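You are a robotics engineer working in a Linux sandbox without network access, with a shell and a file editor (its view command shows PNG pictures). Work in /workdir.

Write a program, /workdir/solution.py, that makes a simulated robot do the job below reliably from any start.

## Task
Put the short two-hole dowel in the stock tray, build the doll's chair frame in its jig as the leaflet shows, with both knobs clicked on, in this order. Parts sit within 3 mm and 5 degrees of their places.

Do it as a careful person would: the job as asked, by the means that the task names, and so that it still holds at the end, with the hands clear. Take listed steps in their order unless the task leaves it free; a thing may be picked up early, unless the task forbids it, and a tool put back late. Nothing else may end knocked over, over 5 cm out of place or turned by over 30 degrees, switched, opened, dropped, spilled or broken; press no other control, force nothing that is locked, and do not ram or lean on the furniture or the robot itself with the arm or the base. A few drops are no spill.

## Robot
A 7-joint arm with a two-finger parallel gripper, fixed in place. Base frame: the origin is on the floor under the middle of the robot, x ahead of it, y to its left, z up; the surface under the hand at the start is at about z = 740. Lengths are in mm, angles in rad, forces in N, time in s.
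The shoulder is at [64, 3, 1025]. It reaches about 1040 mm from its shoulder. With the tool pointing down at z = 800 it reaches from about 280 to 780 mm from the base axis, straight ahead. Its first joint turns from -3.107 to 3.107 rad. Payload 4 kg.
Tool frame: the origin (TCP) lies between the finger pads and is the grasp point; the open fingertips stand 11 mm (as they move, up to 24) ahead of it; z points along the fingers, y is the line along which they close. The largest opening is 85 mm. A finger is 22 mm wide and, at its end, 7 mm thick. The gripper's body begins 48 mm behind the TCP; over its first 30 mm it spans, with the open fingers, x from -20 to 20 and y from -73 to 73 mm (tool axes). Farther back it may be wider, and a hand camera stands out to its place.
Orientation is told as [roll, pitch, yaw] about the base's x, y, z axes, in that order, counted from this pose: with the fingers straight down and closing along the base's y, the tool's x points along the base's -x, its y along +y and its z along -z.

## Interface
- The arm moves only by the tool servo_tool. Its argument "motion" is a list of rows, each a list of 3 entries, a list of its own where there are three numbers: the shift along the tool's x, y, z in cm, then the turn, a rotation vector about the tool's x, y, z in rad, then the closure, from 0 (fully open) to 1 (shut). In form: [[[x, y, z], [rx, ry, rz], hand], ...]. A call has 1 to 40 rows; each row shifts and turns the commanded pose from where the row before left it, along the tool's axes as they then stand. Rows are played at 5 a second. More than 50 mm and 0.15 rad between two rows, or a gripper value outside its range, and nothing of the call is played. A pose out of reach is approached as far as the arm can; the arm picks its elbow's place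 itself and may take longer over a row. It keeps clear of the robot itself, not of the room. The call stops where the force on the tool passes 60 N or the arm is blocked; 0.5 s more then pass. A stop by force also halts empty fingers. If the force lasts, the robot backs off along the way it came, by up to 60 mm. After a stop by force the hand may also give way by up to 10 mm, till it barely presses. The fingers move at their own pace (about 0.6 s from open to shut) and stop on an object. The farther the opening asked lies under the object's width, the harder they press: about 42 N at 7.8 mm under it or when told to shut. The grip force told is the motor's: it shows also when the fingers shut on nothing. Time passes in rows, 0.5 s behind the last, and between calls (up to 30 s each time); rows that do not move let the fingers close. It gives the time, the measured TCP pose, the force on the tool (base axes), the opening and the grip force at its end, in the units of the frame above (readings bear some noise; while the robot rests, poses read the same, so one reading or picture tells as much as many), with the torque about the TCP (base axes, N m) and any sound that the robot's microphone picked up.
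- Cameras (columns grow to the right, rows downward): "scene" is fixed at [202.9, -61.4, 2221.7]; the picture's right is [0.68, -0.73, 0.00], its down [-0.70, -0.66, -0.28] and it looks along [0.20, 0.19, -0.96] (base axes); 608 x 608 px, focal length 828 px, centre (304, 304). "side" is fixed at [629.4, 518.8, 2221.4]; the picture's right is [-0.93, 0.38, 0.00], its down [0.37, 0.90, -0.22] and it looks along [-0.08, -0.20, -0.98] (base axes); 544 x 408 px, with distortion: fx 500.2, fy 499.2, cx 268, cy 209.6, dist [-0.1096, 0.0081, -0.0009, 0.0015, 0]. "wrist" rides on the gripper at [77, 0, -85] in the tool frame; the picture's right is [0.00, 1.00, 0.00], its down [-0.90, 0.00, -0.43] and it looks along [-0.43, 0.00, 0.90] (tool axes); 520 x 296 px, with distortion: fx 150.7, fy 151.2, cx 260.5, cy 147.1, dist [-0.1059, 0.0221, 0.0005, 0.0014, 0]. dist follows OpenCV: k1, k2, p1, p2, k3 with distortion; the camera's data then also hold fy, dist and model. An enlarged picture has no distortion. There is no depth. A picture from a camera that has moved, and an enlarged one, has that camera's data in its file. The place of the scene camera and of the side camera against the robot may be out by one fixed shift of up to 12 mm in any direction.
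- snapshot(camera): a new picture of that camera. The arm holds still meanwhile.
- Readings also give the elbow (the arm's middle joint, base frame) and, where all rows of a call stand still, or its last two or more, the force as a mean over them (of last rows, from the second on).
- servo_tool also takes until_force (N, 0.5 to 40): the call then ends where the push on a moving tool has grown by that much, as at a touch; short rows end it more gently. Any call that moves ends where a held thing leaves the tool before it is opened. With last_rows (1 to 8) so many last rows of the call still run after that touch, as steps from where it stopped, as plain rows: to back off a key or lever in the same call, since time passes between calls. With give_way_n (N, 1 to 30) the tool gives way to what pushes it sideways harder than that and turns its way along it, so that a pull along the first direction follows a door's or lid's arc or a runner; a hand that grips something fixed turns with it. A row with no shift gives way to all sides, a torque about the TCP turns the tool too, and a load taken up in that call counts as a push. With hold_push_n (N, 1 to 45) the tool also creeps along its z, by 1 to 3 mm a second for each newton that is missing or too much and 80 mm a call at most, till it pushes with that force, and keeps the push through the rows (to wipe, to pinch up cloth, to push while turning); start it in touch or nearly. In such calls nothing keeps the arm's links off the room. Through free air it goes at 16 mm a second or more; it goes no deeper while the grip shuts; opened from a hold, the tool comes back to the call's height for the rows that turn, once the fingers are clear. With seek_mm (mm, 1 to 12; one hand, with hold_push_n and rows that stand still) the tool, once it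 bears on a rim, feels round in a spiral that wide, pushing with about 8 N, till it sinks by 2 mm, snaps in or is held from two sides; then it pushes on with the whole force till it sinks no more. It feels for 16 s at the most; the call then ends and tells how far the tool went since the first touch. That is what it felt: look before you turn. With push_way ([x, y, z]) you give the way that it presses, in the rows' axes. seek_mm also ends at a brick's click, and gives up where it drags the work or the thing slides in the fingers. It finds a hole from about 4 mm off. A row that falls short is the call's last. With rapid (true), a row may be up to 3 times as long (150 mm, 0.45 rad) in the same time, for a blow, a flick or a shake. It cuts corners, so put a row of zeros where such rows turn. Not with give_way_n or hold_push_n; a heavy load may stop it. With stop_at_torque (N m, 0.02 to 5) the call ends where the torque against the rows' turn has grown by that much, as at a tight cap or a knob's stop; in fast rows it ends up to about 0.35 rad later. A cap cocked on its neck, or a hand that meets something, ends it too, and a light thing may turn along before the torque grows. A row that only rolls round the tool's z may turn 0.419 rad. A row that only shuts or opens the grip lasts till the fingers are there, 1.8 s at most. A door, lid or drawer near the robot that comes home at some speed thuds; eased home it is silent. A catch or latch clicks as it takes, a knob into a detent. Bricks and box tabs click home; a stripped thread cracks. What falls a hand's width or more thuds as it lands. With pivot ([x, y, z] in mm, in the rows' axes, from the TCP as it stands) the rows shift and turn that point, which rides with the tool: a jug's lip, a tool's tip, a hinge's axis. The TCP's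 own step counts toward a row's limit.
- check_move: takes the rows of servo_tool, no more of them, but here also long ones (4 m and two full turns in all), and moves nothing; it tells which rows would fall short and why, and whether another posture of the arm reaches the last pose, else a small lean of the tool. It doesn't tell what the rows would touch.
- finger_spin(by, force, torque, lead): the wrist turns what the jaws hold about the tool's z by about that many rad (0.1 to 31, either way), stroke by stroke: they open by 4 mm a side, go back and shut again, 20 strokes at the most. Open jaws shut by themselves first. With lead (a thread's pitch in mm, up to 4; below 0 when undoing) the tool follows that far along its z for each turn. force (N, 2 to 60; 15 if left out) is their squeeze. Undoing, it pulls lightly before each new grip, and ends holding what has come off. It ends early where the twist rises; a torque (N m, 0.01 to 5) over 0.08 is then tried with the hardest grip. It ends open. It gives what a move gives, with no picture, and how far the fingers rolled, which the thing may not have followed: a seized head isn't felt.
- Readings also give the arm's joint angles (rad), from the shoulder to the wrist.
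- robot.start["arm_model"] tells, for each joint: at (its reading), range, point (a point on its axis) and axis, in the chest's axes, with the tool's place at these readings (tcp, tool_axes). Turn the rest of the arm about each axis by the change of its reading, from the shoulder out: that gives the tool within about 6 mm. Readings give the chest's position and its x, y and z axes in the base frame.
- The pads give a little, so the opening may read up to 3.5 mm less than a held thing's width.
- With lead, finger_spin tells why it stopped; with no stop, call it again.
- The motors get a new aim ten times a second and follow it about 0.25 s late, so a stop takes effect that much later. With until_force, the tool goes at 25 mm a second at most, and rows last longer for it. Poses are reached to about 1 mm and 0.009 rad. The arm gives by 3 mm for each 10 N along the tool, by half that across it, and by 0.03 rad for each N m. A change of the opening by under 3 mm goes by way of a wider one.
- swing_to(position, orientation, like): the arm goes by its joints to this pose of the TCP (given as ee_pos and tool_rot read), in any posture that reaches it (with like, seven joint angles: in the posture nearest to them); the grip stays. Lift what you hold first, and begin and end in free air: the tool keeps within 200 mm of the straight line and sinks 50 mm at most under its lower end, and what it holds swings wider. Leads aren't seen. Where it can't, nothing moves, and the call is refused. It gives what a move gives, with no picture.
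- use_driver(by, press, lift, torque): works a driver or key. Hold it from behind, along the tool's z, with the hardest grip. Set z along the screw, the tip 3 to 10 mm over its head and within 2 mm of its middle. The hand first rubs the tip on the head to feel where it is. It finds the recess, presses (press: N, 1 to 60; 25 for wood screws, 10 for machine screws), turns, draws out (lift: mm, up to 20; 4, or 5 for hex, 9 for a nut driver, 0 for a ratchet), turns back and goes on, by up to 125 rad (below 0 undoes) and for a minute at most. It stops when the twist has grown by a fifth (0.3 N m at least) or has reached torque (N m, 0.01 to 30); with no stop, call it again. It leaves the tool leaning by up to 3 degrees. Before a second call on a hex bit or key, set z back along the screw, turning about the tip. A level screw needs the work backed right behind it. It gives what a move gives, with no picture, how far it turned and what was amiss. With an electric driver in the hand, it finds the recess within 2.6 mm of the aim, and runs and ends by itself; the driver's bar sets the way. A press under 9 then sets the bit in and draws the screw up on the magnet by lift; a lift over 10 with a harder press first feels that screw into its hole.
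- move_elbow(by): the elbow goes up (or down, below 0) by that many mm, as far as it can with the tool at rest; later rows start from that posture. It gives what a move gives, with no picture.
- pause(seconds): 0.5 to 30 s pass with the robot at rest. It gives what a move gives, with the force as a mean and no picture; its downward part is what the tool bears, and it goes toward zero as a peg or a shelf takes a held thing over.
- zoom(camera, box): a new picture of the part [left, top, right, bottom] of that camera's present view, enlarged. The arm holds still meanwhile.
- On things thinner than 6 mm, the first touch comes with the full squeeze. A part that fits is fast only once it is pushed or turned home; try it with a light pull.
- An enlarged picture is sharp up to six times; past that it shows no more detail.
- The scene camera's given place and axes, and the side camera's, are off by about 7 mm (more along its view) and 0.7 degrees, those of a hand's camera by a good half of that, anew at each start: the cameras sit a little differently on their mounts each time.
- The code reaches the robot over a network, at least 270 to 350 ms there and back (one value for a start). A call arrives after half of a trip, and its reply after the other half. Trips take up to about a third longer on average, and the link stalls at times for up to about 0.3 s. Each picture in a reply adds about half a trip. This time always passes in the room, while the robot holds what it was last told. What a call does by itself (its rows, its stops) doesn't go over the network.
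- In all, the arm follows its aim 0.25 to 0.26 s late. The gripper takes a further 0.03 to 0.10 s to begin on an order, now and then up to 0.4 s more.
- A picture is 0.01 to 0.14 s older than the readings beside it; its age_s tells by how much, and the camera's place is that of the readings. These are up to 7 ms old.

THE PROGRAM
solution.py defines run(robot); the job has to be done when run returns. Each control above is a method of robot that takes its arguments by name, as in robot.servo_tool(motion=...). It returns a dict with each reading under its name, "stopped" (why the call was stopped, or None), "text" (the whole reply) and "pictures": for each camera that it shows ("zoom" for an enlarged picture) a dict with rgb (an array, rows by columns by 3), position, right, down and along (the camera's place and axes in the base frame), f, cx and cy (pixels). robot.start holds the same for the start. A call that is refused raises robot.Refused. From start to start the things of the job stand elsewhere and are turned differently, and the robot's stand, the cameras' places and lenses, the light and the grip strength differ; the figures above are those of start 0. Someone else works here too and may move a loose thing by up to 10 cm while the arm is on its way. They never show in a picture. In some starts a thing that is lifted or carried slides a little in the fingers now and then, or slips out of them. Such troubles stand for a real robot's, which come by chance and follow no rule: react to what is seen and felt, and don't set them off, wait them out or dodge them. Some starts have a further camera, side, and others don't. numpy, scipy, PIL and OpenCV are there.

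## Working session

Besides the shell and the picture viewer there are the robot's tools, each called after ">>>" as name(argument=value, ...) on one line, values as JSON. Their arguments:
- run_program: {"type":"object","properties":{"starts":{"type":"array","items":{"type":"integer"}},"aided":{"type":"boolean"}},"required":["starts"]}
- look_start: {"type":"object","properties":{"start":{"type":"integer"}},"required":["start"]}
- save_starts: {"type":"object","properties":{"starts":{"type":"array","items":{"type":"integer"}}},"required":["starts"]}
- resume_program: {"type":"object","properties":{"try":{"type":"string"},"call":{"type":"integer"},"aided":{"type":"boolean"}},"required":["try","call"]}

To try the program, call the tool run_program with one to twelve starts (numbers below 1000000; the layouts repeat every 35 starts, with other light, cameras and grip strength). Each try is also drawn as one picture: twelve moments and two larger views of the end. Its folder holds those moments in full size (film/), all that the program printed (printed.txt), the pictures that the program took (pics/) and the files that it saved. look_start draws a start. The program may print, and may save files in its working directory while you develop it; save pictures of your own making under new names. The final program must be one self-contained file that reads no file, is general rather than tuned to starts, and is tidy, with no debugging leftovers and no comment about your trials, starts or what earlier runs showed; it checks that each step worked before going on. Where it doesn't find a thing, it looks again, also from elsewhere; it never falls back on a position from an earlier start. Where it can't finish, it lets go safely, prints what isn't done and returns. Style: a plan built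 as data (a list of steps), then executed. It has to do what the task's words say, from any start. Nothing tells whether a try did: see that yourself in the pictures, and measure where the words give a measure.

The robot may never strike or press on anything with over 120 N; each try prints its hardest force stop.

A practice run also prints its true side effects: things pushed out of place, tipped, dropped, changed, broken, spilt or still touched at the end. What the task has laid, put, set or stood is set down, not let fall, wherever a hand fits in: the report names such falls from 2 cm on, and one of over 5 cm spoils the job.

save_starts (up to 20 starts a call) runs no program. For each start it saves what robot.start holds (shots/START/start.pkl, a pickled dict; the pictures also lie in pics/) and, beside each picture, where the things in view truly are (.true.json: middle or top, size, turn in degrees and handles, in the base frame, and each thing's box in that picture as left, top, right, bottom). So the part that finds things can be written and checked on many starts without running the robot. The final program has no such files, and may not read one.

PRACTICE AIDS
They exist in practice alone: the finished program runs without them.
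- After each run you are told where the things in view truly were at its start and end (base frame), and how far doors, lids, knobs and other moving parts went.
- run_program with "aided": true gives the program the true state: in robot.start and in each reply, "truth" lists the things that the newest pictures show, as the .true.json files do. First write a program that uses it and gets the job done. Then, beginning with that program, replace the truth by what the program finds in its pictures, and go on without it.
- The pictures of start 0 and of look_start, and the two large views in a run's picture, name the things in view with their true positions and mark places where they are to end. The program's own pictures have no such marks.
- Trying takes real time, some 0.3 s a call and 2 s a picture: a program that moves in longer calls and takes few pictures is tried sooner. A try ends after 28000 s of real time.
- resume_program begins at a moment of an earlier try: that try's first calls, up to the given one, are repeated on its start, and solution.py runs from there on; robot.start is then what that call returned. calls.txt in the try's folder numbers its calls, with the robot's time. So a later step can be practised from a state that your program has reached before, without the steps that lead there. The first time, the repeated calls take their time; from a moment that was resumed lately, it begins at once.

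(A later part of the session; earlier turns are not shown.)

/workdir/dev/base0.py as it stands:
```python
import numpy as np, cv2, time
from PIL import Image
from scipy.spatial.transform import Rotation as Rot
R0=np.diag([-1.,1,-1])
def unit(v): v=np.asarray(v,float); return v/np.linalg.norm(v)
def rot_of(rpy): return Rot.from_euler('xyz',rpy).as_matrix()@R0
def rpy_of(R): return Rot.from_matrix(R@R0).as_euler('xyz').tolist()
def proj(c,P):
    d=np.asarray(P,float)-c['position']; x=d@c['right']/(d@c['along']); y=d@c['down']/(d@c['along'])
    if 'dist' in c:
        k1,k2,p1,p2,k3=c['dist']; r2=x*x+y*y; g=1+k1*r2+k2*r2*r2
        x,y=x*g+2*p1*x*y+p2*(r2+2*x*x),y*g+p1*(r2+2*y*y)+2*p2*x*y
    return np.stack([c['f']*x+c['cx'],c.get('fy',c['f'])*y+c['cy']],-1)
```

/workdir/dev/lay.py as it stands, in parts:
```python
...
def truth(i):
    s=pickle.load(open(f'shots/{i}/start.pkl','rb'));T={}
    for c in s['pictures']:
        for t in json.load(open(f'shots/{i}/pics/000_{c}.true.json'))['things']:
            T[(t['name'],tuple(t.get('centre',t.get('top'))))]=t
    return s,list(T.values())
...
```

View /tmp/a.png

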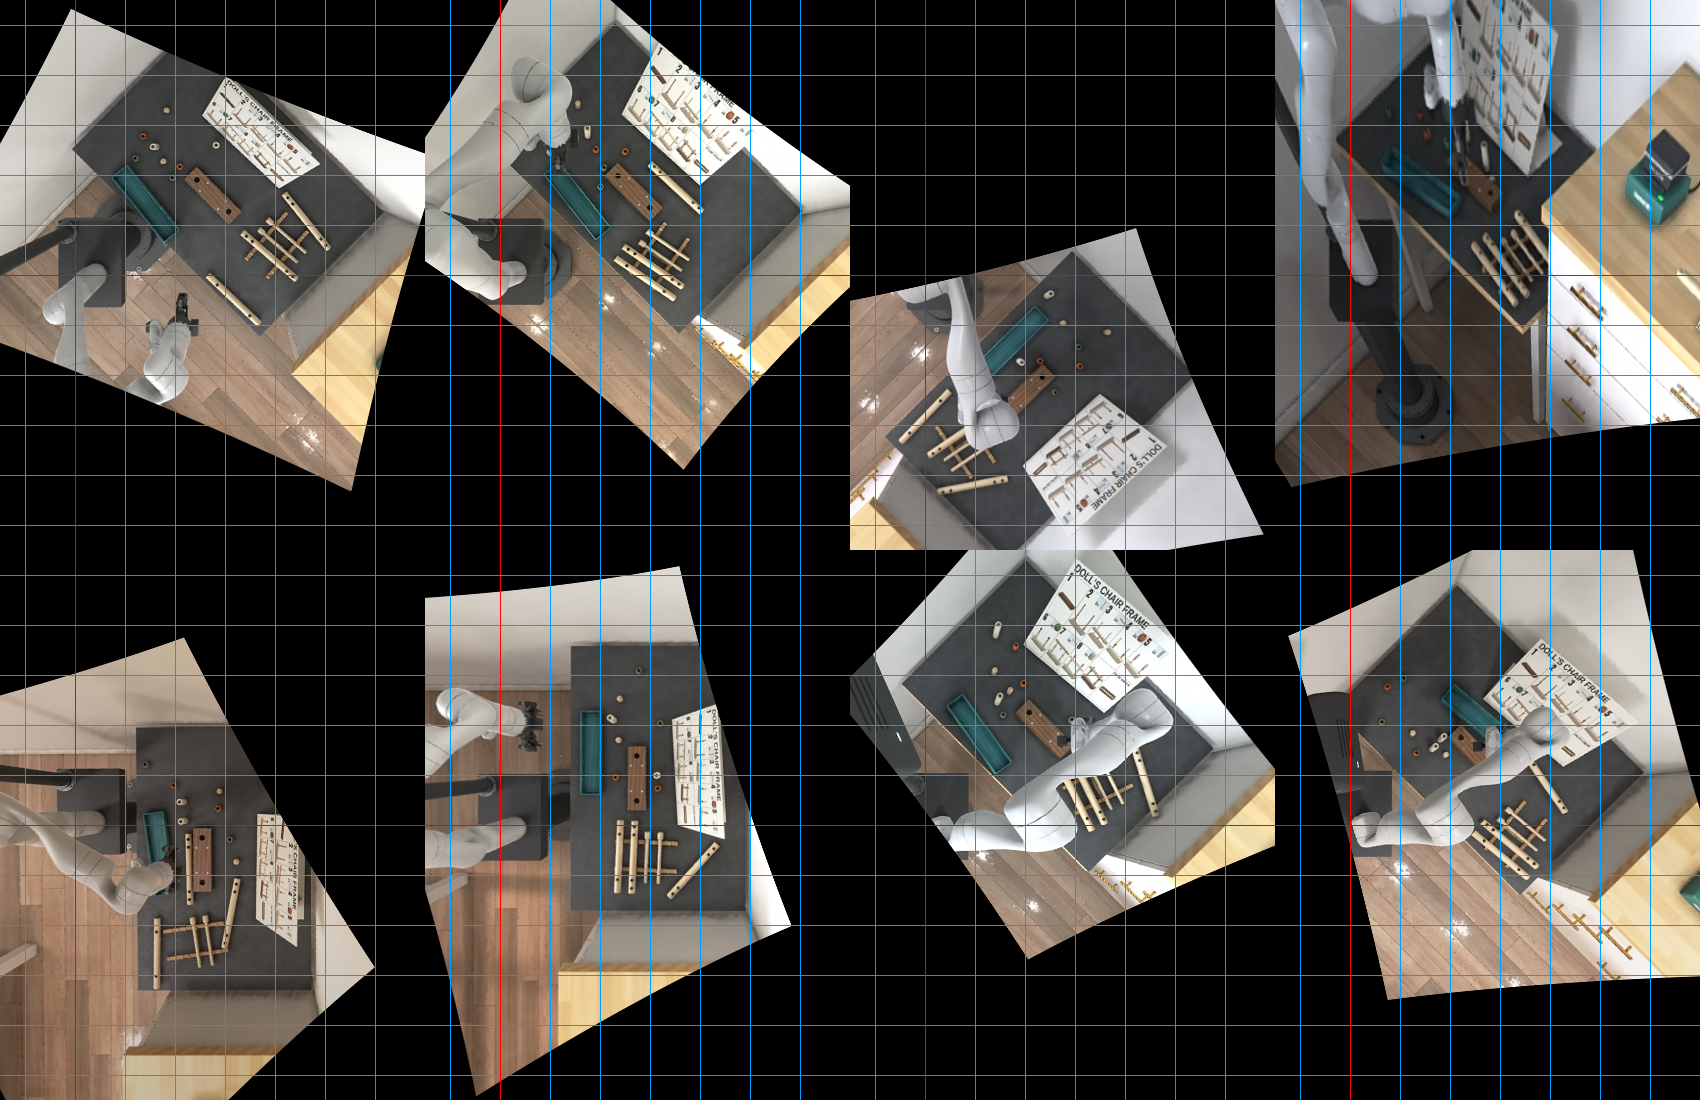

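```bash
cd /workdir
mkdir -p src; cat > src/00_head.py <<'E'
"""Puts the two-hole dowel in the stock tray and builds the doll's chair frame in its jig.

The hand camera surveys the table and is calibrated on the jig. The job is a list of steps (PLAN).
Each step finds its part afresh, chooses a clear grip, measures the part in the fingers and checks
the result. Lengths are in mm, angles in rad.
"""
from dataclasses import dataclass, field, replace
from itertools import product

import cv2
import numpy as np
from scipy import ndimage
from scipy.optimize import least_squares
from scipy.spatial.transform import Rotation

UP = np.array([0.0, 0.0, 1.0])
DEG = np.pi / 180


class Trouble(Exception):
    """Something did not go as planned."""


# ---------------------------------------------------------------- geometry

def unit(v):
    v = np.asarray(v, float)
    return v / np.linalg.norm(v, axis=-1, keepdims=True)


def length(v):
    return np.linalg.norm(v, axis=-1)


def turn(rotvec):
    return Rotation.from_rotvec(rotvec).as_matrix()


def rotvec_of(matrix):
    return Rotation.from_matrix(matrix).as_rotvec()


def level(azimuth):
    return np.array([np.cos(azimuth), np.sin(azimuth), 0.0])


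def azimuth_of(v):
    return np.arctan2(v[1], v[0])


def angle_between(a, b):
    return np.arccos(np.clip(unit(a) @ unit(b), -1, 1))


def frame_on(z, x=None):
    """A right-handed frame with this z axis and its x axis as near to x as can be."""
    z = unit(z)
    x = np.eye(3)[np.argmin(np.abs(z))] if x is None else x
    y = unit(np.cross(z, x))
    return np.column_stack([np.cross(y, z), y, z])


def hand_frame(azimuth, tilt):
    """Fingers tilted from straight down towards the azimuth; the camera is on that side too."""
    out = level(azimuth)
    return frame_on(np.sin(tilt) * out - np.cos(tilt) * UP, np.cos(tilt) * out + np.sin(tilt) * UP)


@dataclass
class Pose:
    p: np.ndarray
    R: np.ndarray

    def __matmul__(self, other):
        return Pose(self.p + self.R @ other.p, self.R @ other.R)

    def inverse(self):
        return Pose(-self.R.T @ self.p, self.R.T)

    def place(self, local):
        return self.p + np.asarray(local) @ self.R.T

    def local(self, points):
        return (np.asarray(points) - self.p) @ self.R

    def shifted(self, by):
        return Pose(self.p + by, self.R)

    def towards(self, other, share):
        swing = rotvec_of(self.R.T @ other.R)
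        return Pose(self.p + share * (other.p - self.p), self.R @ turn(share * swing))

    @property
    def axis(self):
        return self.R[:, 2]

E
cat > src/10_kin.py <<'E'

# ---------------------------------------------------------------- the arm's kinematics

class Kinematics:
    """Forward and inverse kinematics of many postures at once, from the robot's own arm model."""

    def __init__(self, start):
        model = start["arm_model"]
        chest = Pose(np.array(start["chest position"]), np.array(start["chest axes"]).T)
        self.points = chest.place(model["point"])
        self.axes = unit(np.array(model["axis"]) @ chest.R.T)
        self.limits = np.array(model["range"])
        self.tool = chest @ Pose(np.array(model["tcp"]), np.array(model["tool_axes"]).T)
        links = [Pose(p[0], R[0]) for p, R in self._links(-np.array([model["at"]]))]
        self.points = np.array([link.place(p) for link, p in zip(links, self.points)])
        self.axes = np.array([link.R @ a for link, a in zip(links, self.axes)])
        self.tool = links[-1] @ self.tool
        self.shoulder = np.append(self.points[0, :2], self.points[1, 2])
        self.upper_arm, self.forearm = np.diff(self.points[[1, 3, 5], 2])
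        self.wrist_in_tool = self.tool.local(self.points[5])

    def _links(self, q):
        p, R = np.zeros((len(q), 3)), np.tile(np.eye(3), (len(q), 1, 1))
        for point, axis, angle in zip(self.points, self.axes, q.T):
            step = turn(angle[:, None] * axis)
            p = p + np.einsum("nij,nj->ni", R, point - step @ point)
            R = R @ step
            yield p, R

    def forward(self, q):
        """The tool's places and axes, and the elbow's places."""
        links = list(self._links(q))
        p, R = links[-1]
        return p + R @ self.tool.p, R @ self.tool.R, links[3][0] + links[3][1] @ self.points[3]

    def inverse(self, p, R, swivel, flip):
        """Elbow-up postures with the third joint at swivel and the wrist bent to the side flip."""
        wrist = p + R @ self.wrist_in_tool
        aim = wrist - self.shoulder
        a, b = self.upper_arm, self.forearm
        for _ in range(5):
            q4 = np.arccos(np.clip((length(aim) ** 2 - a * a - b * b) / (2 * a * b), -1, 1))
            x, y, z = b * np.sin(q4) * np.cos(swivel), b * np.sin(q4) * np.sin(swivel), a + b * np.cos(q4)
            q2 = np.arccos(np.clip(aim[:, 2] / np.hypot(x, z), -1, 1)) - np.arctan2(x, z)
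            q1 = np.arctan2(aim[:, 1], aim[:, 0]) - np.arctan2(y, x * np.cos(q2) + z * np.sin(q2))
            q = np.column_stack([q1, q2, np.broadcast_to(swivel, q1.shape), q4])
            shift, forearm = list(self._links(q))[-1]
            miss = wrist - shift - forearm @ self.points[5]
            aim = aim + miss
        M = forearm.transpose(0, 2, 1) @ R @ self.tool.R.T
        q = np.column_stack([q, np.arctan2(flip * M[:, 1, 2], flip * M[:, 0, 2]),
                             flip * np.arccos(np.clip(M[:, 2, 2], -1, 1)),
                             np.arctan2(flip * M[:, 2, 1], -flip * M[:, 2, 0])])
        q[length(miss) > 3] = np.nan
        return q

    def slack(self, q):
        """How far each posture is from a joint's end, a stretched elbow and a straight wrist."""
        ends = np.minimum(q - self.limits[:, 0], self.limits[:, 1] - q).min(-1)
        return np.nan_to_num(np.minimum(ends, np.minimum(q[..., 3] - 0.15, np.abs(q[..., 5]))), nan=-1)

E
cat > /tmp/t.py <<'E'
import pickle
exec(open('src/00_head.py').read()+open('src/10_kin.py').read())
np.set_printoptions(precision=3,suppress=True,linewidth=150)
for i in (33,8):
    s=pickle.load(open(f'shots/{i}/start.pkl','rb'))
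    K=Kinematics(s); print(K.points,K.axes,K.tool,K.wrist_in_tool,K.upper_arm,K.forearm) if i==33 else None
    print(K.forward(np.array([s['joint angles']]))[0],s['ee_pos'],s['joint angles'])
s=pickle.load(open(f'shots/33/start.pkl','rb'));K=Kinematics(s)
for r,_,_ in pickle.load(open('runs/006_start33/cal.pkl','rb')):
    q=np.array([r['joint angles']]); p,R,e=K.forward(q); print(q[0],p[0]-r['ee_pos'],(e[0]-r['elbow']).round(0))
q=np.array([[0.3,0.6,0.5,1.7,0.4,-0.9,1.0],[0.3,0.3,-1,2.2,-2,0.9,-2.0]]);p,R,e=K.forward(q);print(K.inverse(p,R,q[:,2],np.sign(q[:,5])))
for i in range(35): print(i,pickle.load(open(f'shots/{i}/start.pkl','rb'))['joint angles']) if i%5==0 else None
E
python3 /tmp/t.py
```

```text
[[  60.       0.024  896.3  ]
 [  60.018   -5.31  1024.7  ]
 [  60.006  -11.752 1235.072]
 [  60.038   -5.375 1445.496]
 [  60.067    1.032 1653.92 ]
 [  60.059    1.211 1759.873]
 [  60.103    1.342 1927.273]] [[ 0.  0.  1.]
 [-0.  1. -0.]
 [-0. -0. -1.]
 [-0.  1.  0.]
 [ 0.  0. -1.]
 [-0.  1.  0.]
 [ 0.  0. -1.]] Pose(p=array([  60.059,    1.266, 2069.373]), R=array([[-1.,  0., -0.],
       [-0., -1., -0.],
       [-0., -0.,  1.]])) [   0.036    0.063 -309.5  ] 420.79575858104954 314.37738247515585
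[[ 428.166  166.106 1007.456]] [429.1, 165.3, 1007.6] [-0.115, 0.353, -0.73, 1.655, 0.246, 1.229, 2.477]
[[ 219.946 -403.795 1049.894]] [220.0, -403.7, 1049.9] [-1.197, 0.307, 0.0, 1.477, 0.0, 1.358, -1.944]
[ 0.199  0.81  -0.859  1.295  0.522  1.395  2.822] [-0.341  0.269 -0.31 ] [ 0.  0. -3.]
[-0.162  0.49  -0.995  2.087  0.808  0.504  2.484] [0.271 0.028 0.392] [-2.  3. -2.]
[ 0.466  1.155 -0.845  0.559  0.639  2.     2.971] [-0.212 -0.122 -0.481] [-3. -2.  0.]
[ 0.295  0.737 -0.62   1.299  0.351  1.344  1.456] [-0.631  0.838  0.114] [ 2.  3. -1.]
[ 0.867  0.794 -0.389  1.381  0.733  1.426  0.935] [ 0.426 -0.138 -0.143] [-1.  2. -1.]
[ 0.126  1.436 -2.072  1.518  1.513  2.047  3.056] [-0.184  0.457  0.128] [-4.  1.  0.]
[-0.019  1.641 -2.334  1.754  1.599  2.046  3.058] [0.186 0.348 0.683] [ 1. -2.  0.]
[ 1.285  1.229 -0.284  1.009  1.031  1.892  0.819] [-0.203 -0.126 -0.285] [ 2.  1. -2.]
[ 0.775  0.764 -0.48   0.86   0.508  1.831  2.112] [0.276 0.062 0.254] [-1.  1. -0.]
[[nan nan nan nan nan nan nan]
 [nan nan nan nan nan nan nan]]
0 [2.208, -0.782, 1.386, 1.592, 0.773, 1.684, 2.356]
5 [-0.478, 0.62, -0.922, 1.408, 0.494, 1.354, 2.684]
10 [0.454, 0.496, -0.264, 1.391, 0.129, 1.271, 2.417]
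15 [-0.642, 0.593, -1.155, 1.377, 0.539, 1.51, 2.665]
20 [0.192, 0.524, 0.752, 1.447, -0.361, 1.312, -2.557]
25 [-0.051, 0.504, -0.998, 1.379, 0.421, 1.48, 2.215]
30 [0.771, 0.496, 0.005, 1.401, -0.002, 1.243, 2.377]
```

```bash
cd /workdir; python3 - <<'E'
s=open('src/10_kin.py').read()
s=s.replace("b * np.sin(q4) * np.sin(swivel), a","-b * np.sin(q4) * np.sin(swivel), a")
s=s.replace("np.column_stack([q, np.arctan2(flip * M[:, 1, 2]","np.column_stack([q, -np.arctan2(flip * M[:, 1, 2]")
s=s.replace("""                             np.arctan2(flip * M[:, 2, 1]""","""                             -np.arctan2(flip * M[:, 2, 1]""")
open('src/10_kin.py','w').write(s)
E
python3 /tmp/t.py | tail -9 | head -2; cat runs/006_start33/printed.txt | head -0; python3 - <<'E'
import pickle,sys
sys.path.insert(0,'dev')
from lay import *
# leaflet geometry from two cameras
tiles=[]
for i in (5,28):
    s,T=truth(i); c=s['pictures']['scene']; tiles.append(cv2.resize(c['rgb'][100:480,330:608],None,fx=2.2,fy=2.2,interpolation=cv2.INTER_CUBIC))
s,T=truth(10); c=s['pictures']['scene']; im=cv2.resize(c['rgb'],None,fx=2.2,fy=2.2,interpolation=cv2.INTER_CUBIC)
L=[t for t in T if 'leaflet' in t['name']][0]; print(L)
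a=np.radians(L['yaw']); ex=np.array([np.cos(a),np.sin(a),0]); ey=np.array([-np.sin(a),np.cos(a),0]); C=np.array(L['centre'])
pts=[C+sx*210*ex+sy*96.5*ey+[0,0,sz*132.5] for sx in(-1,1) for sy in (-1,1) for sz in (-1,1)]
uv=(proj(c,pts)*2.2).astype(int)
for a_ in range(8):
    for b in (1,2,4):
        cv2.line(im,tuple(uv[a_]),tuple(uv[a_^b]),(255,0,0),1)
tiles.append(im[0:836,700:1337])
Image.fromarray(np.hstack(tiles)).save('/tmp/a.png')
E
```

```text
[[ 0.3    0.6    0.5    1.7    0.399 -0.9    1.001]
 [ 0.299  0.3   -1.     2.199 -1.999  0.9   -2.002]]
{'name': 'chair frame leaflet', 'centre': [808.0, 525.0, 873.0], 'size': [420.0, 193.0, 265.0], 'yaw': -44.0, 'tilt': 0, 'foot_top_z': [740.0, 1005.0], 'box': [103, -10, 297, 131]}
```

View /tmp/a.png

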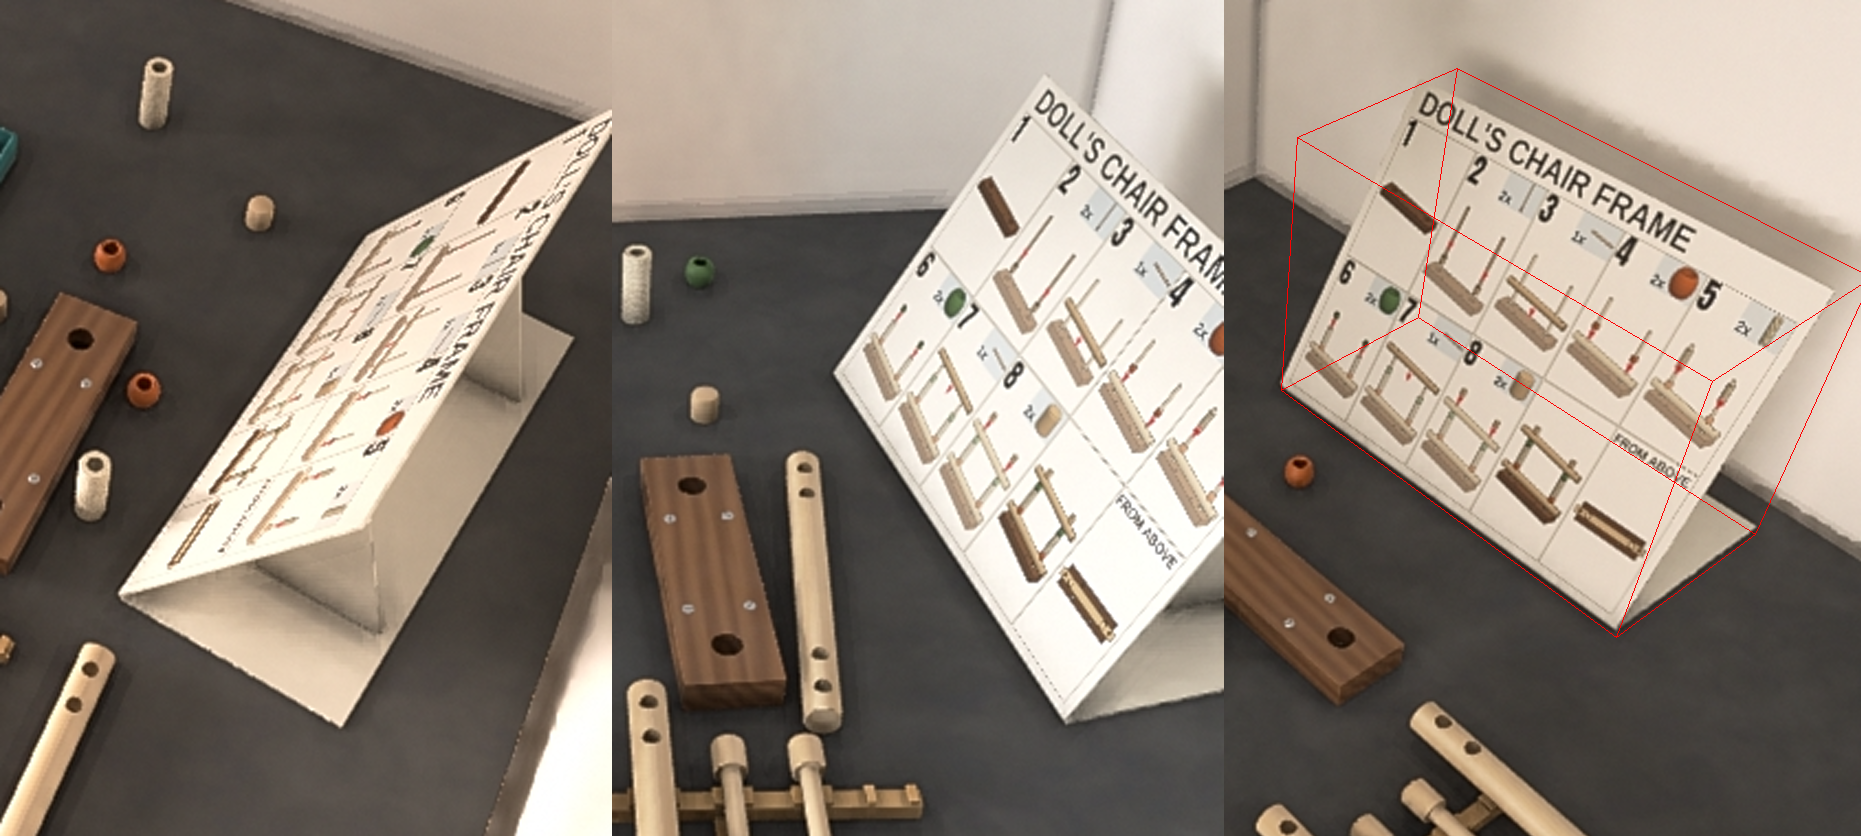

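```bash
cd /workdir; cat > src/20_room.py <<'E'

# ---------------------------------------------------------------- solids and the hand's shape

@dataclass
class Block:
    """A convex solid: the points on the inner side of all its planes."""
    normals: np.ndarray
    offsets: np.ndarray

    @classmethod
    def box(cls, pose, low, high):
        normals = np.vstack([pose.R.T, -pose.R.T])
        return cls(normals, normals @ pose.p + np.concatenate([high, np.negative(low)]))

    def cut(self, point, normal):
        return Block(np.vstack([self.normals, normal]), np.append(self.offsets, point @ normal))

    def distance(self, points):
        return (points @ self.normals.T - self.offsets).max(-1)


@dataclass
class Drum:
    """A cylinder about the pose's z axis."""
    pose: Pose
    radius: float
    low: float
    high: float

    def distance(self, points):
        x, y, z = np.moveaxis(self.pose.local(points), -1, 0)
        side, end = np.hypot(x, y) - self.radius, np.maximum(z - self.high, self.low - z)
        return np.where((side > 0) & (end > 0), np.hypot(side, end), np.maximum(side, end))


def half_space(point, outward):
    return Block(np.array([outward]), np.array([point @ outward]))


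ORIGIN = Pose(np.zeros(3), np.eye(3))
MAX_OPENING = 85.0
PAD_HALF_WIDTH = 11.0


def fingertip(opening):
    """How far the fingertips stand ahead of the TCP."""
    return 24 - 57 * (1 - np.sqrt(1 - ((opening / 2 - 6.7) / 57) ** 2))


def finger_boxes(opening):
    """Pad, finger and knuckle of both fingers, as pairs of corners in tool axes."""
    y, tip = opening / 2, fingertip(opening)
    boxes = [((-11, y, tip - 38), (11, y + 7, tip)),
             ((-8, y + 7, tip - 40), (8, y + 14, tip - 7)),
             ((-18, y, tip - 56), (18, y + 31, tip - 39))]
    return boxes + [((a[0], -b[1], a[2]), (b[0], -a[1], b[2])) for a, b in boxes]


def box_skin(low, high, spacing, radius):
    ticks = [np.linspace(a, b, int(np.ceil((b - a) / spacing)) + 1) for a, b in zip(low, high)]
    points = np.array(list(product(*ticks)))
    points = points[(np.isclose(points, low) | np.isclose(points, high)).any(1)]
    return np.column_stack([points, np.full(len(points), radius)])


HAND_BODY = np.vstack([
    box_skin((-19, -38, -103), (19, 38, -48), 16, 2),
    box_skin((-56, -17, -122), (-33, 17, -83), 14, 2),
    box_skin((64, -15, -117), (100, 15, -82), 13, 2),
    box_skin((36, -45, -167), (78, 45, -137), 18, 3),
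    [(50, 0, -110, 12), (0, 0, -122, 43), (0, 0, -150, 44), (0, 0, -180, 44), (0, 0, -215, 48),
     (0, 0, -250, 58), (0, 0, -280, 68), (0, 0, -310, 72)]])


def hand_skin(opening):
    """Balls (x, y, z, radius) that outline the hand in tool axes."""
    knuckle, crank = np.array([opening / 2 + 25, fingertip(opening) - 48]), np.array([63, -80])
    links = [(x, side * y, z, 8) for y, z in np.linspace(knuckle, crank, 6)
             for x in (-8, 8) for side in (-1, 1)]
    return np.vstack([box_skin(low, high, 11, 0) for low, high in finger_boxes(opening)]
                     + [links, HAND_BODY])


def clearance(p, R, skin, solids):
    """For each pose (p, R), the least distance between the skin and the solids."""
    points = p[:, None] + skin[:, :3] @ R.transpose(0, 2, 1)
    reach = (length(skin[:, :3]) + skin[:, 3]).max() + 60
    least = np.full(len(p), 60.0)
    for solid in solids:
        near = solid.distance(p) < reach
        if near.any():
            least[near] = np.minimum(least[near], (solid.distance(points[near]) - skin[:, 3]).min(1))
    return least

E
cat > src/30_arm.py <<'E'

# ---------------------------------------------------------------- moving the arm

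DOWNWARD = np.diag([-1.0, 1.0, -1.0])
SWIVELS = (0.0, 0.5, -0.5, 1.0, -1.0)
JOINT_SLACK = 0.16
JOINT_WEIGHTS = np.array([1.5, 1.5, 1.0, 1.0, 0.6, 0.8, 0.5])
LINK_RADIUS = 65.0
TRAVEL_MARGIN = 22.0


class Arm:
    """The robot's motions, and the postures that make them possible."""

    def __init__(self, robot):
        self.robot = robot
        self.kin = Kinematics(robot.start)
        self.closure = 0.0
        self._note(robot.start)

    def _note(self, reply):
        self.reply = reply
        self.pose = Pose(np.array(reply["ee_pos"]),
                         Rotation.from_euler("xyz", reply["tool_rot"]).as_matrix() @ DOWNWARD)
        self.q = np.array(reply["joint angles"])
        self.opening = reply["grip_width"]
        return reply

    @property
    def force(self):
        return np.array(self.reply.get("mean force", self.reply["ft_force"]))

    def _rows(self, start, goal, step):
        swing = rotvec_of(start.R.T @ goal.R)
        count = int(max(1, np.ceil(length(goal.p - start.p) / step), np.ceil(length(swing) / 0.1)))
        shift = (goal.p - start.p) / count / 10
        return [[(shift @ start.R @ turn(swing * i / count)).tolist(), (swing / count).tolist(), self.closure]
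                for i in range(count)]

    def _still(self, count):
        return [[[0, 0, 0], [0, 0, 0], self.closure]] * count

    def servo(self, rows, **options):
        return self._note(self.robot.servo_tool(motion=rows, **options))

    def rest(self, rows=3):
        return self.servo(self._still(rows))

    def grip(self, opening):
        self.closure = float(np.clip(1 - opening / MAX_OPENING, 0, 1))
        return self.servo(self._still(2))

    def move(self, *goals, step=30.0):
        """Straight lines through free air."""
        rows = [row for a, b in zip((self.pose,) + goals, goals) for row in self._rows(a, b, step)]
        rows += self._still(2)
        for first in range(0, len(rows), 40):
            if self.servo(rows[first:first + 40])["stopped"]:
                raise Trouble("a move was stopped: %s" % self.reply["stopped"])
        if length(self.pose.p - goals[-1].p) > 6:
            raise Trouble("a move fell short")

    def settle(self, goal, within=0.3):
        """Goes to the goal and takes out what the servo misses it by."""
        for _ in range(3):
            if length(goal.p - self.pose.p) < within and length(rotvec_of(self.pose.R.T @ goal.R)) < 0.004:
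                return
            self.move(goal)

    def feel(self, goal, force, step):
        """Moves towards the goal until the push has grown by force; tells whether it touched."""
        rows = self._rows(self.pose, goal, step)
        for first in range(0, len(rows), 40):
            if self.servo(rows[first:first + 40], until_force=force)["stopped"]:
                return True
        return False

    def postures(self, paths):
        """For each path (equally many poses): its smoothest postures on either side of the wrist.

        Returns the path's index, the postures along it and a cost, for all that the arm can follow.
        """
        p = np.array([[pose.p for pose in path] for path in paths])
        R = np.array([[pose.R for pose in path] for path in paths])
        found = []
        for flip in (1, -1):
            q = np.array([self.kin.inverse(p.reshape(-1, 3), R.reshape(-1, 3, 3), swivel, flip)
                          for swivel in SWIVELS]).reshape(len(SWIVELS), *p.shape[:2], 7)
            slack = self.kin.slack(q).min(-1)
            jump = np.nan_to_num(np.abs(np.diff(q, axis=2)), nan=9).max((2, 3), initial=0)
            cost = 3 * np.maximum(0, 0.6 - slack) + 0.6 * np.abs(SWIVELS)[:, None]
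            cost[(slack < JOINT_SLACK) | (jump > 0.9)] = np.inf
            for index, best in enumerate(cost.argmin(0)):
                if np.isfinite(cost[best, index]):
                    found.append((index, q[best, index], cost[best, index]))
        return found

    def effort(self, q, since=None):
        return length((q - (self.q if since is None else since)) * JOINT_WEIGHTS)

    def room(self, q, skin, solids):
        """The clearance of hand, load and forearm in each of the postures."""
        p, R, elbow = self.kin.forward(q)
        wrist = p + R @ self.kin.wrist_in_tool
        forearm = np.linspace(wrist, elbow, 5, axis=1)
        links = np.min([solid.distance(forearm).min(1) for solid in solids], axis=0) - LINK_RADIUS
        body = np.min(length(np.linspace(p, wrist, 4, axis=1)[..., :2] - self.kin.shoulder[:2]), axis=1) - 150
        return np.minimum.reduce([clearance(p, R, skin, solids), links, body])

    def _sweep(self, a, b):
        ends = self.kin.forward(np.array([a, b]))[0]
        count = int(max(length(ends[1] - ends[0]) / 25, np.abs(b - a).max() / 0.08)) + 3
        return np.linspace(a, b, count)

    def route(self, goal, skin, solids):
        """Postures that lead to the goal posture, raised at the shoulder as far as the room needs."""
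        ends = self.room(np.array([self.q, goal]), skin, solids)
        shoulder = np.eye(7)[1]

        def clear(a, b, margin):
            return self.room(self._sweep(a, b), skin, solids).min() >= min(TRAVEL_MARGIN, margin)

        lifts = sorted(product((0, 0.12, 0.25, 0.4, 0.6), repeat=2),
                       key=lambda pair: sum(pair) + 0.3 * np.count_nonzero(pair))
        for margin in (TRAVEL_MARGIN, 10):
            for up, down in lifts:
                a, b = self.q - up * shoulder * np.sign(self.q[1]), goal - down * shoulder
                least = min([margin] + [room - 2 for room, lift in zip(ends, (up, down)) if not lift])
                if (least >= 8 and clear(a, b, least) and clear(self.q, a, min(margin, ends[0] - 2))
                        and clear(b, goal, min(margin, ends[1] - 2))):
                    return [q for q, used in ((a, up), (b, down), (goal, True)) if used]
        return None

    def swing(self, route, goal):
        """Follows a route in hops short enough to stay near it, and ends at the goal pose."""
        pending = list(route)
        while pending:
            p, R, _ = self.kin.forward(self._sweep(self.q, pending[0]))
            off_line = length(p - np.linspace(p[0], p[-1], len(p))).max()
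            if off_line > 150 or p[:, 2].min() < min(p[0, 2], p[-1, 2]) - 35:
                pending.insert(0, (self.q + pending[0]) / 2)
                continue
            q = pending.pop(0)
            hop = Pose(p[-1], R[-1]) if pending else goal
            try:
                self._note(self.robot.swing_to(
                    position=hop.p.tolist(), like=q.tolist(),
                    orientation=Rotation.from_matrix(hop.R @ DOWNWARD).as_euler("xyz").tolist()))
            except self.robot.Refused as why:
                raise Trouble("a swing was refused: %s" % why)
            if self.reply["stopped"]:
                raise Trouble("a swing was stopped: %s" % self.reply["stopped"])

E
cat > dev/survey_main.py <<'E'
import pickle,time
def run(robot):
    arm=Arm(robot); c=robot.start['pictures']['scene']
    M=c['position']+c['along']*(740-c['position'][2])/c['along'][2]
    az=azimuth_of(M-arm.kin.shoulder); out=level(az); left=level(az+np.pi/2)
    solids=[Block.box(ORIGIN,(-2e3,-2e3,0),(2e3,2e3,990))]
    r=length(M[:2]-arm.kin.shoulder[:2]); M=M+out*(np.clip(r,400,520)-r)
    data=[]
    for k,(d,s,tilt) in enumerate(((0,0,0.3),(-20,-210,0),(60,-200,0.6),(60,200,0.6),(-20,210,0))):
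        P=M+out*d+left*s; P[2]=1070
        paths=[[Pose(P,hand_frame(az+da,tilt))] for da in ((0,) if k==0 else np.arange(-0.6,0.61,0.3))]
        opts=sorted(arm.postures(paths),key=lambda o:o[2]+0.3*arm.effort(o[1][0]))
        i,q,_=opts[0]
        t=time.time(); rt=arm.route(q[0],hand_skin(85),solids if k else [Block.box(ORIGIN,(-2e3,-2e3,0),(2e3,2e3,930))]); t1=time.time()
        t0=arm.reply['t']; arm.swing(rt,paths[i][0]); print(k,len(rt),round(t1-t,2),round(time.time()-t1,1),round(arm.reply['t']-t0,1),(arm.q-q[0]).round(2),(arm.pose.p-P).round(1))
        p0=arm.pose.p; arm.rest(2); print('   ',(arm.pose.p-p0).round(1))
        for box in ([0,0,520,296],[115,0,405,165]):
            data.append((arm.reply,robot.zoom(camera='wrist',box=box)['pictures']['zoom']))
    pickle.dump((robot.start,data),open('survey.pkl','wb'))
E
cat src/00* src/10* src/20* src/30* dev/survey_main.py > solution.py
```

```text
(no output)
```

>>> run_program(starts=[0,8,16,29])

```text
start 0: the program ran to its end; ended at 34 s after 21 calls; force stops 0; side effects: none; picture: runs/007_start0/film.png
truly, at the start (base frame, mm): short two-hole dowel middle [610.0, -92.0, 753.0], turned 136.0 degrees; stock tray inside top [266.0, 287.0, 745.0], turned -51.0 degrees; knobbed rod middle [786.0, 121.0, 758.0], turned 49.0 degrees; four-hole rail middle [751.0, 84.0, 765.0], turned -41.0 degrees; frame bead middle [256.0, 552.0, 751.0], turned 80.0 degrees; frame bead middle [224.0, 465.0, 751.0], turned 151.0 degrees; corded sleeve middle [545.0, 516.0, 774.0], turned 150.0 degrees; knobbed rod middle [820.0, 159.0, 758.0], turned 49.0 degrees; four-hole rail middle [898.0, 217.0, 753.0], turned -51.0 degrees; frame bead middle [400.0, 432.0, 751.0], turned -21.0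 degrees; frame bead middle [371.0, 389.0, 751.0], turned -126.0 degrees; corded sleeve middle [305.0, 511.0, 774.0], turned -90.0 degrees; end knob middle [335.0, 453.0, 752.0], turned -171.0 degrees; end knob middle [349.0, 655.0, 752.0], turned 67.0 degrees
truly, at the end (base frame, mm): short two-hole dowel middle [610.0, -92.0, 753.0], turned 136.0 degrees; stock tray inside top [266.0, 287.0, 745.0], turned -51.0 degrees; knobbed rod middle [786.0, 121.0, 758.0], turned 49.0 degrees; four-hole rail middle [751.0, 84.0, 765.0], turned -41.0 degrees; frame bead middle [256.0, 552.0, 751.0], turned 80.0 degrees; frame bead middle [224.0, 465.0, 751.0], turned 151.0 degrees; corded sleeve middle [545.0, 516.0, 774.0], turned 150.0 degrees; knobbed rod middle [820.0, 159.0, 758.0], turned 49.0 degrees; four-hole rail middle [898.0, 217.0, 753.0], turned -51.0 degrees; frame bead middle [400.0, 432.0, 751.0], turned -21.0 degrees; frame bead middle [371.0, 389.0, 751.0], turned -126.0 degrees; corded sleeve middle [305.0, 511.0, 774.0], turned -90.0 degrees; end knob middle [335.0, 453.0, 752.0], turned -171.0 degrees; end knob middle [349.0, 655.0, 752.0], turned 67.0 degrees; stock tray middle [266.0, 287.0, 755.0], turned -51.0 degrees; chair frame leaflet middle [706.0, 559.0, 873.0], turned -44.0 degrees
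0 1 0.02 7.7 8.8 [ 0.01 -0.    0.01  0.    0.   -0.    0.  ] [-0.1  0.3  0.1]
    [0.  0.  0.3]
1 1 0.01 2.5 3.4 [ 0.01 -0.    0.02  0.   -0.02 -0.    0.01] [ 0.4 -0.4 -0.2]
    [0.1 0.6 0.2]
2 1 0.01 3.7 5.7 [-0.01  0.   -0.01  0.    0.    0.   -0.  ] [-0.5 -0.1  0.1]
    [ 0.   0.1 -0.1]
3 1 0.01 3.1 4.4 [-0.03 -0.   -0.04  0.    0.03 -0.01 -0.03] [-0.1 -0.   0.1]
    [ 0.1  0.  -0.1]
4 1 0.01 3.1 4.5 [ 0.   -0.01  0.    0.01 -0.   -0.   -0.  ] [-0.3 -0.3  0.6]
    [ 0.2  0.1 -0.3]

start 8: the program ran to its end; ended at 33 s after 20 calls; force stops 0; side effects: none; picture: runs/007_start8/film.png
truly, at the start (base frame, mm): short two-hole dowel middle [-9.0, -556.0, 753.0], turned -134.0 degrees; stock tray inside top [332.0, -262.0, 745.0], turned -135.0 degrees; knobbed rod middle [150.0, -672.0, 758.0], turned -56.0 degrees; four-hole rail middle [123.0, -628.0, 765.0], turned -145.0 degrees; frame bead middle [444.0, -335.0, 751.0], turned 30.0 degrees; frame bead middle [595.0, -278.0, 751.0], turned -114.0 degrees; corded sleeve middle [364.0, -336.0, 774.0], turned -36.0 degrees; knobbed rod middle [179.0, -713.0, 758.0], turned -56.0 degrees; four-hole rail middle [180.0, -829.0, 753.0], turned 11.0 degrees; frame bead middle [602.0, -354.0, 751.0], turned -115.0 degrees; frame bead middle [505.0, -458.0, 751.0], turned 64.0 degrees; corded sleeve middle [472.0, -75.0, 774.0], turned 124.0 degrees; end knob middle [533.0, -185.0, 752.0], turned -92.0 degrees; end knob middle [710.0, -219.0, 752.0], turned 55.0 degrees; stock tray middle [332.0, -262.0, 755.0], turned -135.0 degrees; long dowel rest middle [150.0, -668.0, 748.0], turned -145.0 degrees
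truly, at the end (base frame, mm): short two-hole dowel middle [-9.0, -556.0, 753.0], turned -134.0 degrees; stock tray inside top [332.0, -262.0, 745.0], turned -135.0 degrees; knobbed rod middle [150.0, -672.0, 758.0], turned -56.0 degrees; four-hole rail middle [123.0, -628.0, 765.0], turned -145.0 degrees; frame bead middle [444.0, -335.0, 751.0], turned 30.0 degrees; frame bead middle [595.0, -278.0, 751.0], turned -114.0 degrees; corded sleeve middle [364.0, -336.0, 774.0], turned -36.0 degrees; knobbed rod middle [179.0, -713.0, 758.0], turned -56.0 degrees; four-hole rail middle [180.0, -829.0, 753.0], turned 11.0 degrees; frame bead middle [602.0, -354.0, 751.0], turned -115.0 degrees; frame bead middle [505.0, -458.0, 751.0], turned 64.0 degrees; corded sleeve middle [472.0, -75.0, 774.0], turned 124.0 degrees; end knob middle [533.0, -185.0, 752.0], turned -92.0 degrees; end knob middle [710.0, -219.0, 752.0], turned 55.0 degrees; stock tray middle [332.0, -262.0, 755.0], turned -135.0 degrees
0 1 0.01 5.3 6.6 [ 0.01 -0.    0.01  0.   -0.   -0.   -0.  ] [-0.2  0.5  0.2]
    [-0.1  0.  -0.1]
1 1 0.01 2.3 3.6 [ 0.02 -0.    0.04  0.   -0.02 -0.    0.01] [-0.3 -0.2 -0.7]
    [0.4 0.1 0.3]
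2 1 0.01 3.9 5.9 [-0.01  0.   -0.02 -0.01  0.02  0.   -0.01] [-0.4 -0.6  0.8]
    [ 0.   0.1 -0.3]
3 1 0.01 3.0 4.7 [ 0.01 -0.    0.01  0.    0.   -0.   -0.01] [0.1 0.2 0. ]
    [-0.1 -0.2 -0.2]
4 1 0.01 2.7 4.7 [ 0.02 -0.    0.03  0.   -0.01 -0.    0.01] [-0.1  0.4  0. ]
    [ 0.1 -0.1 -0.1]

start 16: the program ran to its end; ended at 32 s after 20 calls; force stops 0; side effects: none; picture: runs/007_start16/film.png
truly, at the start (base frame, mm): short two-hole dowel middle [314.0, -522.0, 753.0], turned 89.0 degrees; stock tray inside top [329.0, -124.0, 745.0], turned 98.0 degrees; knobbed rod middle [472.0, -477.0, 758.0], turned 8.0 degrees; four-hole rail middle [446.0, -187.0, 753.0], turned 91.0 degrees; frame bead middle [386.0, 147.0, 751.0], turned -115.0 degrees; frame bead middle [608.0, -70.0, 751.0], turned -23.0 degrees; corded sleeve middle [424.0, 79.0, 774.0], turned -31.0 degrees; knobbed rod middle [522.0, -470.0, 758.0], turned 8.0 degrees; four-hole rail middle [611.0, -362.0, 753.0], turned -101.0 degrees; frame bead middle [562.0, 53.0, 751.0], turned 75.0 degrees; frame bead middle [274.0, 229.0, 751.0], turned -131.0 degrees; corded sleeve middle [428.0, 5.0, 774.0], turned -143.0 degrees; end knob middle [633.0, -159.0, 752.0], turned -55.0 degrees; end knob middle [568.0, 121.0, 752.0], turned -40.0 degrees; stock tray middle [329.0, -124.0, 755.0], turned 98.0 degrees; chair frame leaflet middle [809.0, -181.0, 873.0], turned -91.0 degrees
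truly, at the end (base frame, mm): short two-hole dowel middle [314.0, -522.0, 753.0], turned 89.0 degrees; stock tray inside top [329.0, -124.0, 745.0], turned 98.0 degrees; knobbed rod middle [472.0, -477.0, 758.0], turned 8.0 degrees; four-hole rail middle [446.0, -187.0, 753.0], turned 91.0 degrees; frame bead middle [386.0, 147.0, 751.0], turned -115.0 degrees; frame bead middle [608.0, -70.0, 751.0], turned -23.0 degrees; corded sleeve middle [424.0, 79.0, 774.0], turned -31.0 degrees; knobbed rod middle [522.0, -470.0, 758.0], turned 8.0 degrees; four-hole rail middle [611.0, -362.0, 753.0], turned -101.0 degrees; frame bead middle [562.0, 53.0, 751.0], turned 75.0 degrees; frame bead middle [274.0, 229.0, 751.0], turned -131.0 degrees; corded sleeve middle [428.0, 5.0, 774.0], turned -143.0 degrees; end knob middle [633.0, -159.0, 752.0], turned -55.0 degrees; end knob middle [568.0, 121.0, 752.0], turned -40.0 degrees; stock tray middle [329.0, -124.0, 755.0], turned 98.0 degrees; chair frame leaflet middle [809.0, -181.0, 873.0], turned -91.0 degrees
0 1 0.01 5.8 8.3 [ 0.25 -0.01  0.25  0.01  0.    0.   -0.  ] [0.2 0.2 0. ]
    [0. 0. 0.]
1 1 0.01 3.1 3.8 [ 0.    0.    0.01  0.   -0.   -0.    0.01] [-0.3 -0.  -0.2]
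    [ 0.2 -0.1  0.1]
2 1 0.01 2.9 4.3 [-0.07  0.   -0.08 -0.01  0.01  0.01 -0.01] [-0.4 -0.1  0. ]
    [ 0.  -0.1 -0.3]
3 1 0.01 2.7 3.9 [-0.09  0.   -0.09 -0.    0.02  0.   -0.02] [-0.2 -0.  -0.2]
    [0.1 0.  0. ]
4 1 0.01 2.7 4.3 [ 0.01 -0.    0.01  0.   -0.    0.    0.  ] [-0.5  0.2  0.7]
    [ 0.1 -0.3 -0.4]

start 29: the program ran to its end; ended at 31 s after 20 calls; force stops 0; side effects: none; picture: runs/007_start29/film.png
truly, at the start (base frame, mm): short two-hole dowel middle [652.0, -102.0, 763.0], turned -58.0 degrees; stock tray inside top [297.0, 226.0, 745.0], turned -45.0 degrees; knobbed rod middle [702.0, 21.0, 758.0], turned 32.0 degrees; four-hole rail middle [657.0, -3.0, 765.0], turned -59.0 degrees; frame bead middle [355.0, 320.0, 751.0], turned -74.0 degrees; frame bead middle [599.0, 287.0, 751.0], turned -7.0 degrees; corded sleeve middle [352.0, 466.0, 774.0], turned 89.0 degrees; knobbed rod middle [745.0, 48.0, 758.0], turned 32.0 degrees; four-hole rail middle [856.0, 50.0, 753.0], turned 107.0 degrees; frame bead middle [436.0, 241.0, 751.0], turned -161.0 degrees; frame bead middle [254.0, 459.0, 751.0], turned -90.0 degrees; corded sleeve middle [327.0, 381.0, 774.0], turned 175.0 degrees; end knob middle [127.0, 397.0, 752.0], turned -114.0 degrees; end knob middle [331.0, 599.0, 752.0], turned 18.0 degrees; stock tray middle [297.0, 226.0, 755.0], turned -45.0 degrees; long dowel rest middle [698.0, 23.0, 748.0], turned -59.0 degrees
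truly, at the end (base frame, mm): short two-hole dowel middle [652.0, -102.0, 763.0], turned -58.0 degrees; stock tray inside top [297.0, 226.0, 745.0], turned -45.0 degrees; knobbed rod middle [702.0, 21.0, 758.0], turned 32.0 degrees; four-hole rail middle [657.0, -3.0, 765.0], turned -59.0 degrees; frame bead middle [355.0, 320.0, 751.0], turned -74.0 degrees; frame bead middle [599.0, 287.0, 751.0], turned -7.0 degrees; corded sleeve middle [352.0, 466.0, 774.0], turned 89.0 degrees; knobbed rod middle [745.0, 48.0, 758.0], turned 32.0 degrees; four-hole rail middle [856.0, 50.0, 753.0], turned 107.0 degrees; frame bead middle [436.0, 241.0, 751.0], turned -161.0 degrees; frame bead middle [254.0, 459.0, 751.0], turned -90.0 degrees; corded sleeve middle [327.0, 381.0, 774.0], turned 175.0 degrees; end knob middle [127.0, 397.0, 752.0], turned -114.0 degrees; end knob middle [331.0, 599.0, 752.0], turned 18.0 degrees; stock tray middle [297.0, 226.0, 755.0], turned -45.0 degrees; chair frame leaflet middle [682.0, 396.0, 873.0], turned -47.0 degrees
0 1 0.02 6.6 8.0 [-0.06  0.   -0.07 -0.01  0.02  0.01 -0.01] [-0.  -0.3  0.3]
    [ 0.   0.  -0.2]
1 1 0.01 2.7 3.4 [ 0.01 -0.    0.03 -0.   -0.01  0.    0.01] [-0.1 -0.6  0.1]
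    [-0.2  0.4  0.3]
2 1 0.01 3.2 4.4 [-0.02  0.   -0.03  0.    0.02 -0.   -0.01] [-0.1  0.2 -0.5]
    [ 0.  -0.1  0. ]
3 1 0.01 2.6 3.7 [-0.02 -0.   -0.03  0.    0.02 -0.   -0.02] [-0.4 -0.1 -0.2]
    [ 0.  -0.1  0. ]
4 1 0.01 3.2 4.2 [-0.01 -0.   -0.01  0.01  0.   -0.01 -0.  ] [-0.  -0.5 -0.1]
    [-0.1  0.1  0. ]
```

```bash
cd /workdir; ls runs
```

```text
003_start0
004_start33
005_start33
006_start33
007_start0
007_start16
007_start29
007_start8
```

```bash
cd /workdir; python3 - <<'E'
import pickle
from PIL import Image
W=Image.new('RGB',(3*520,4*296))
for j,i in enumerate((0,8,16,29)):
    s,d=pickle.load(open(f'runs/007_start{i}/survey.pkl','rb'))
    for k,n in enumerate((0,3,7) if j%2 else (0,5,9)): W.paste(Image.fromarray(d[n][1]['rgb']),(k*520,j*296))
print([(x['f'],x['cx'],x['cy']) for _,x in d[:2]])
W.save('/tmp/a.png')
E
```

```text
[(136.7, 261.8, 146.8), (235.7, 262.7, 264.3)]
```

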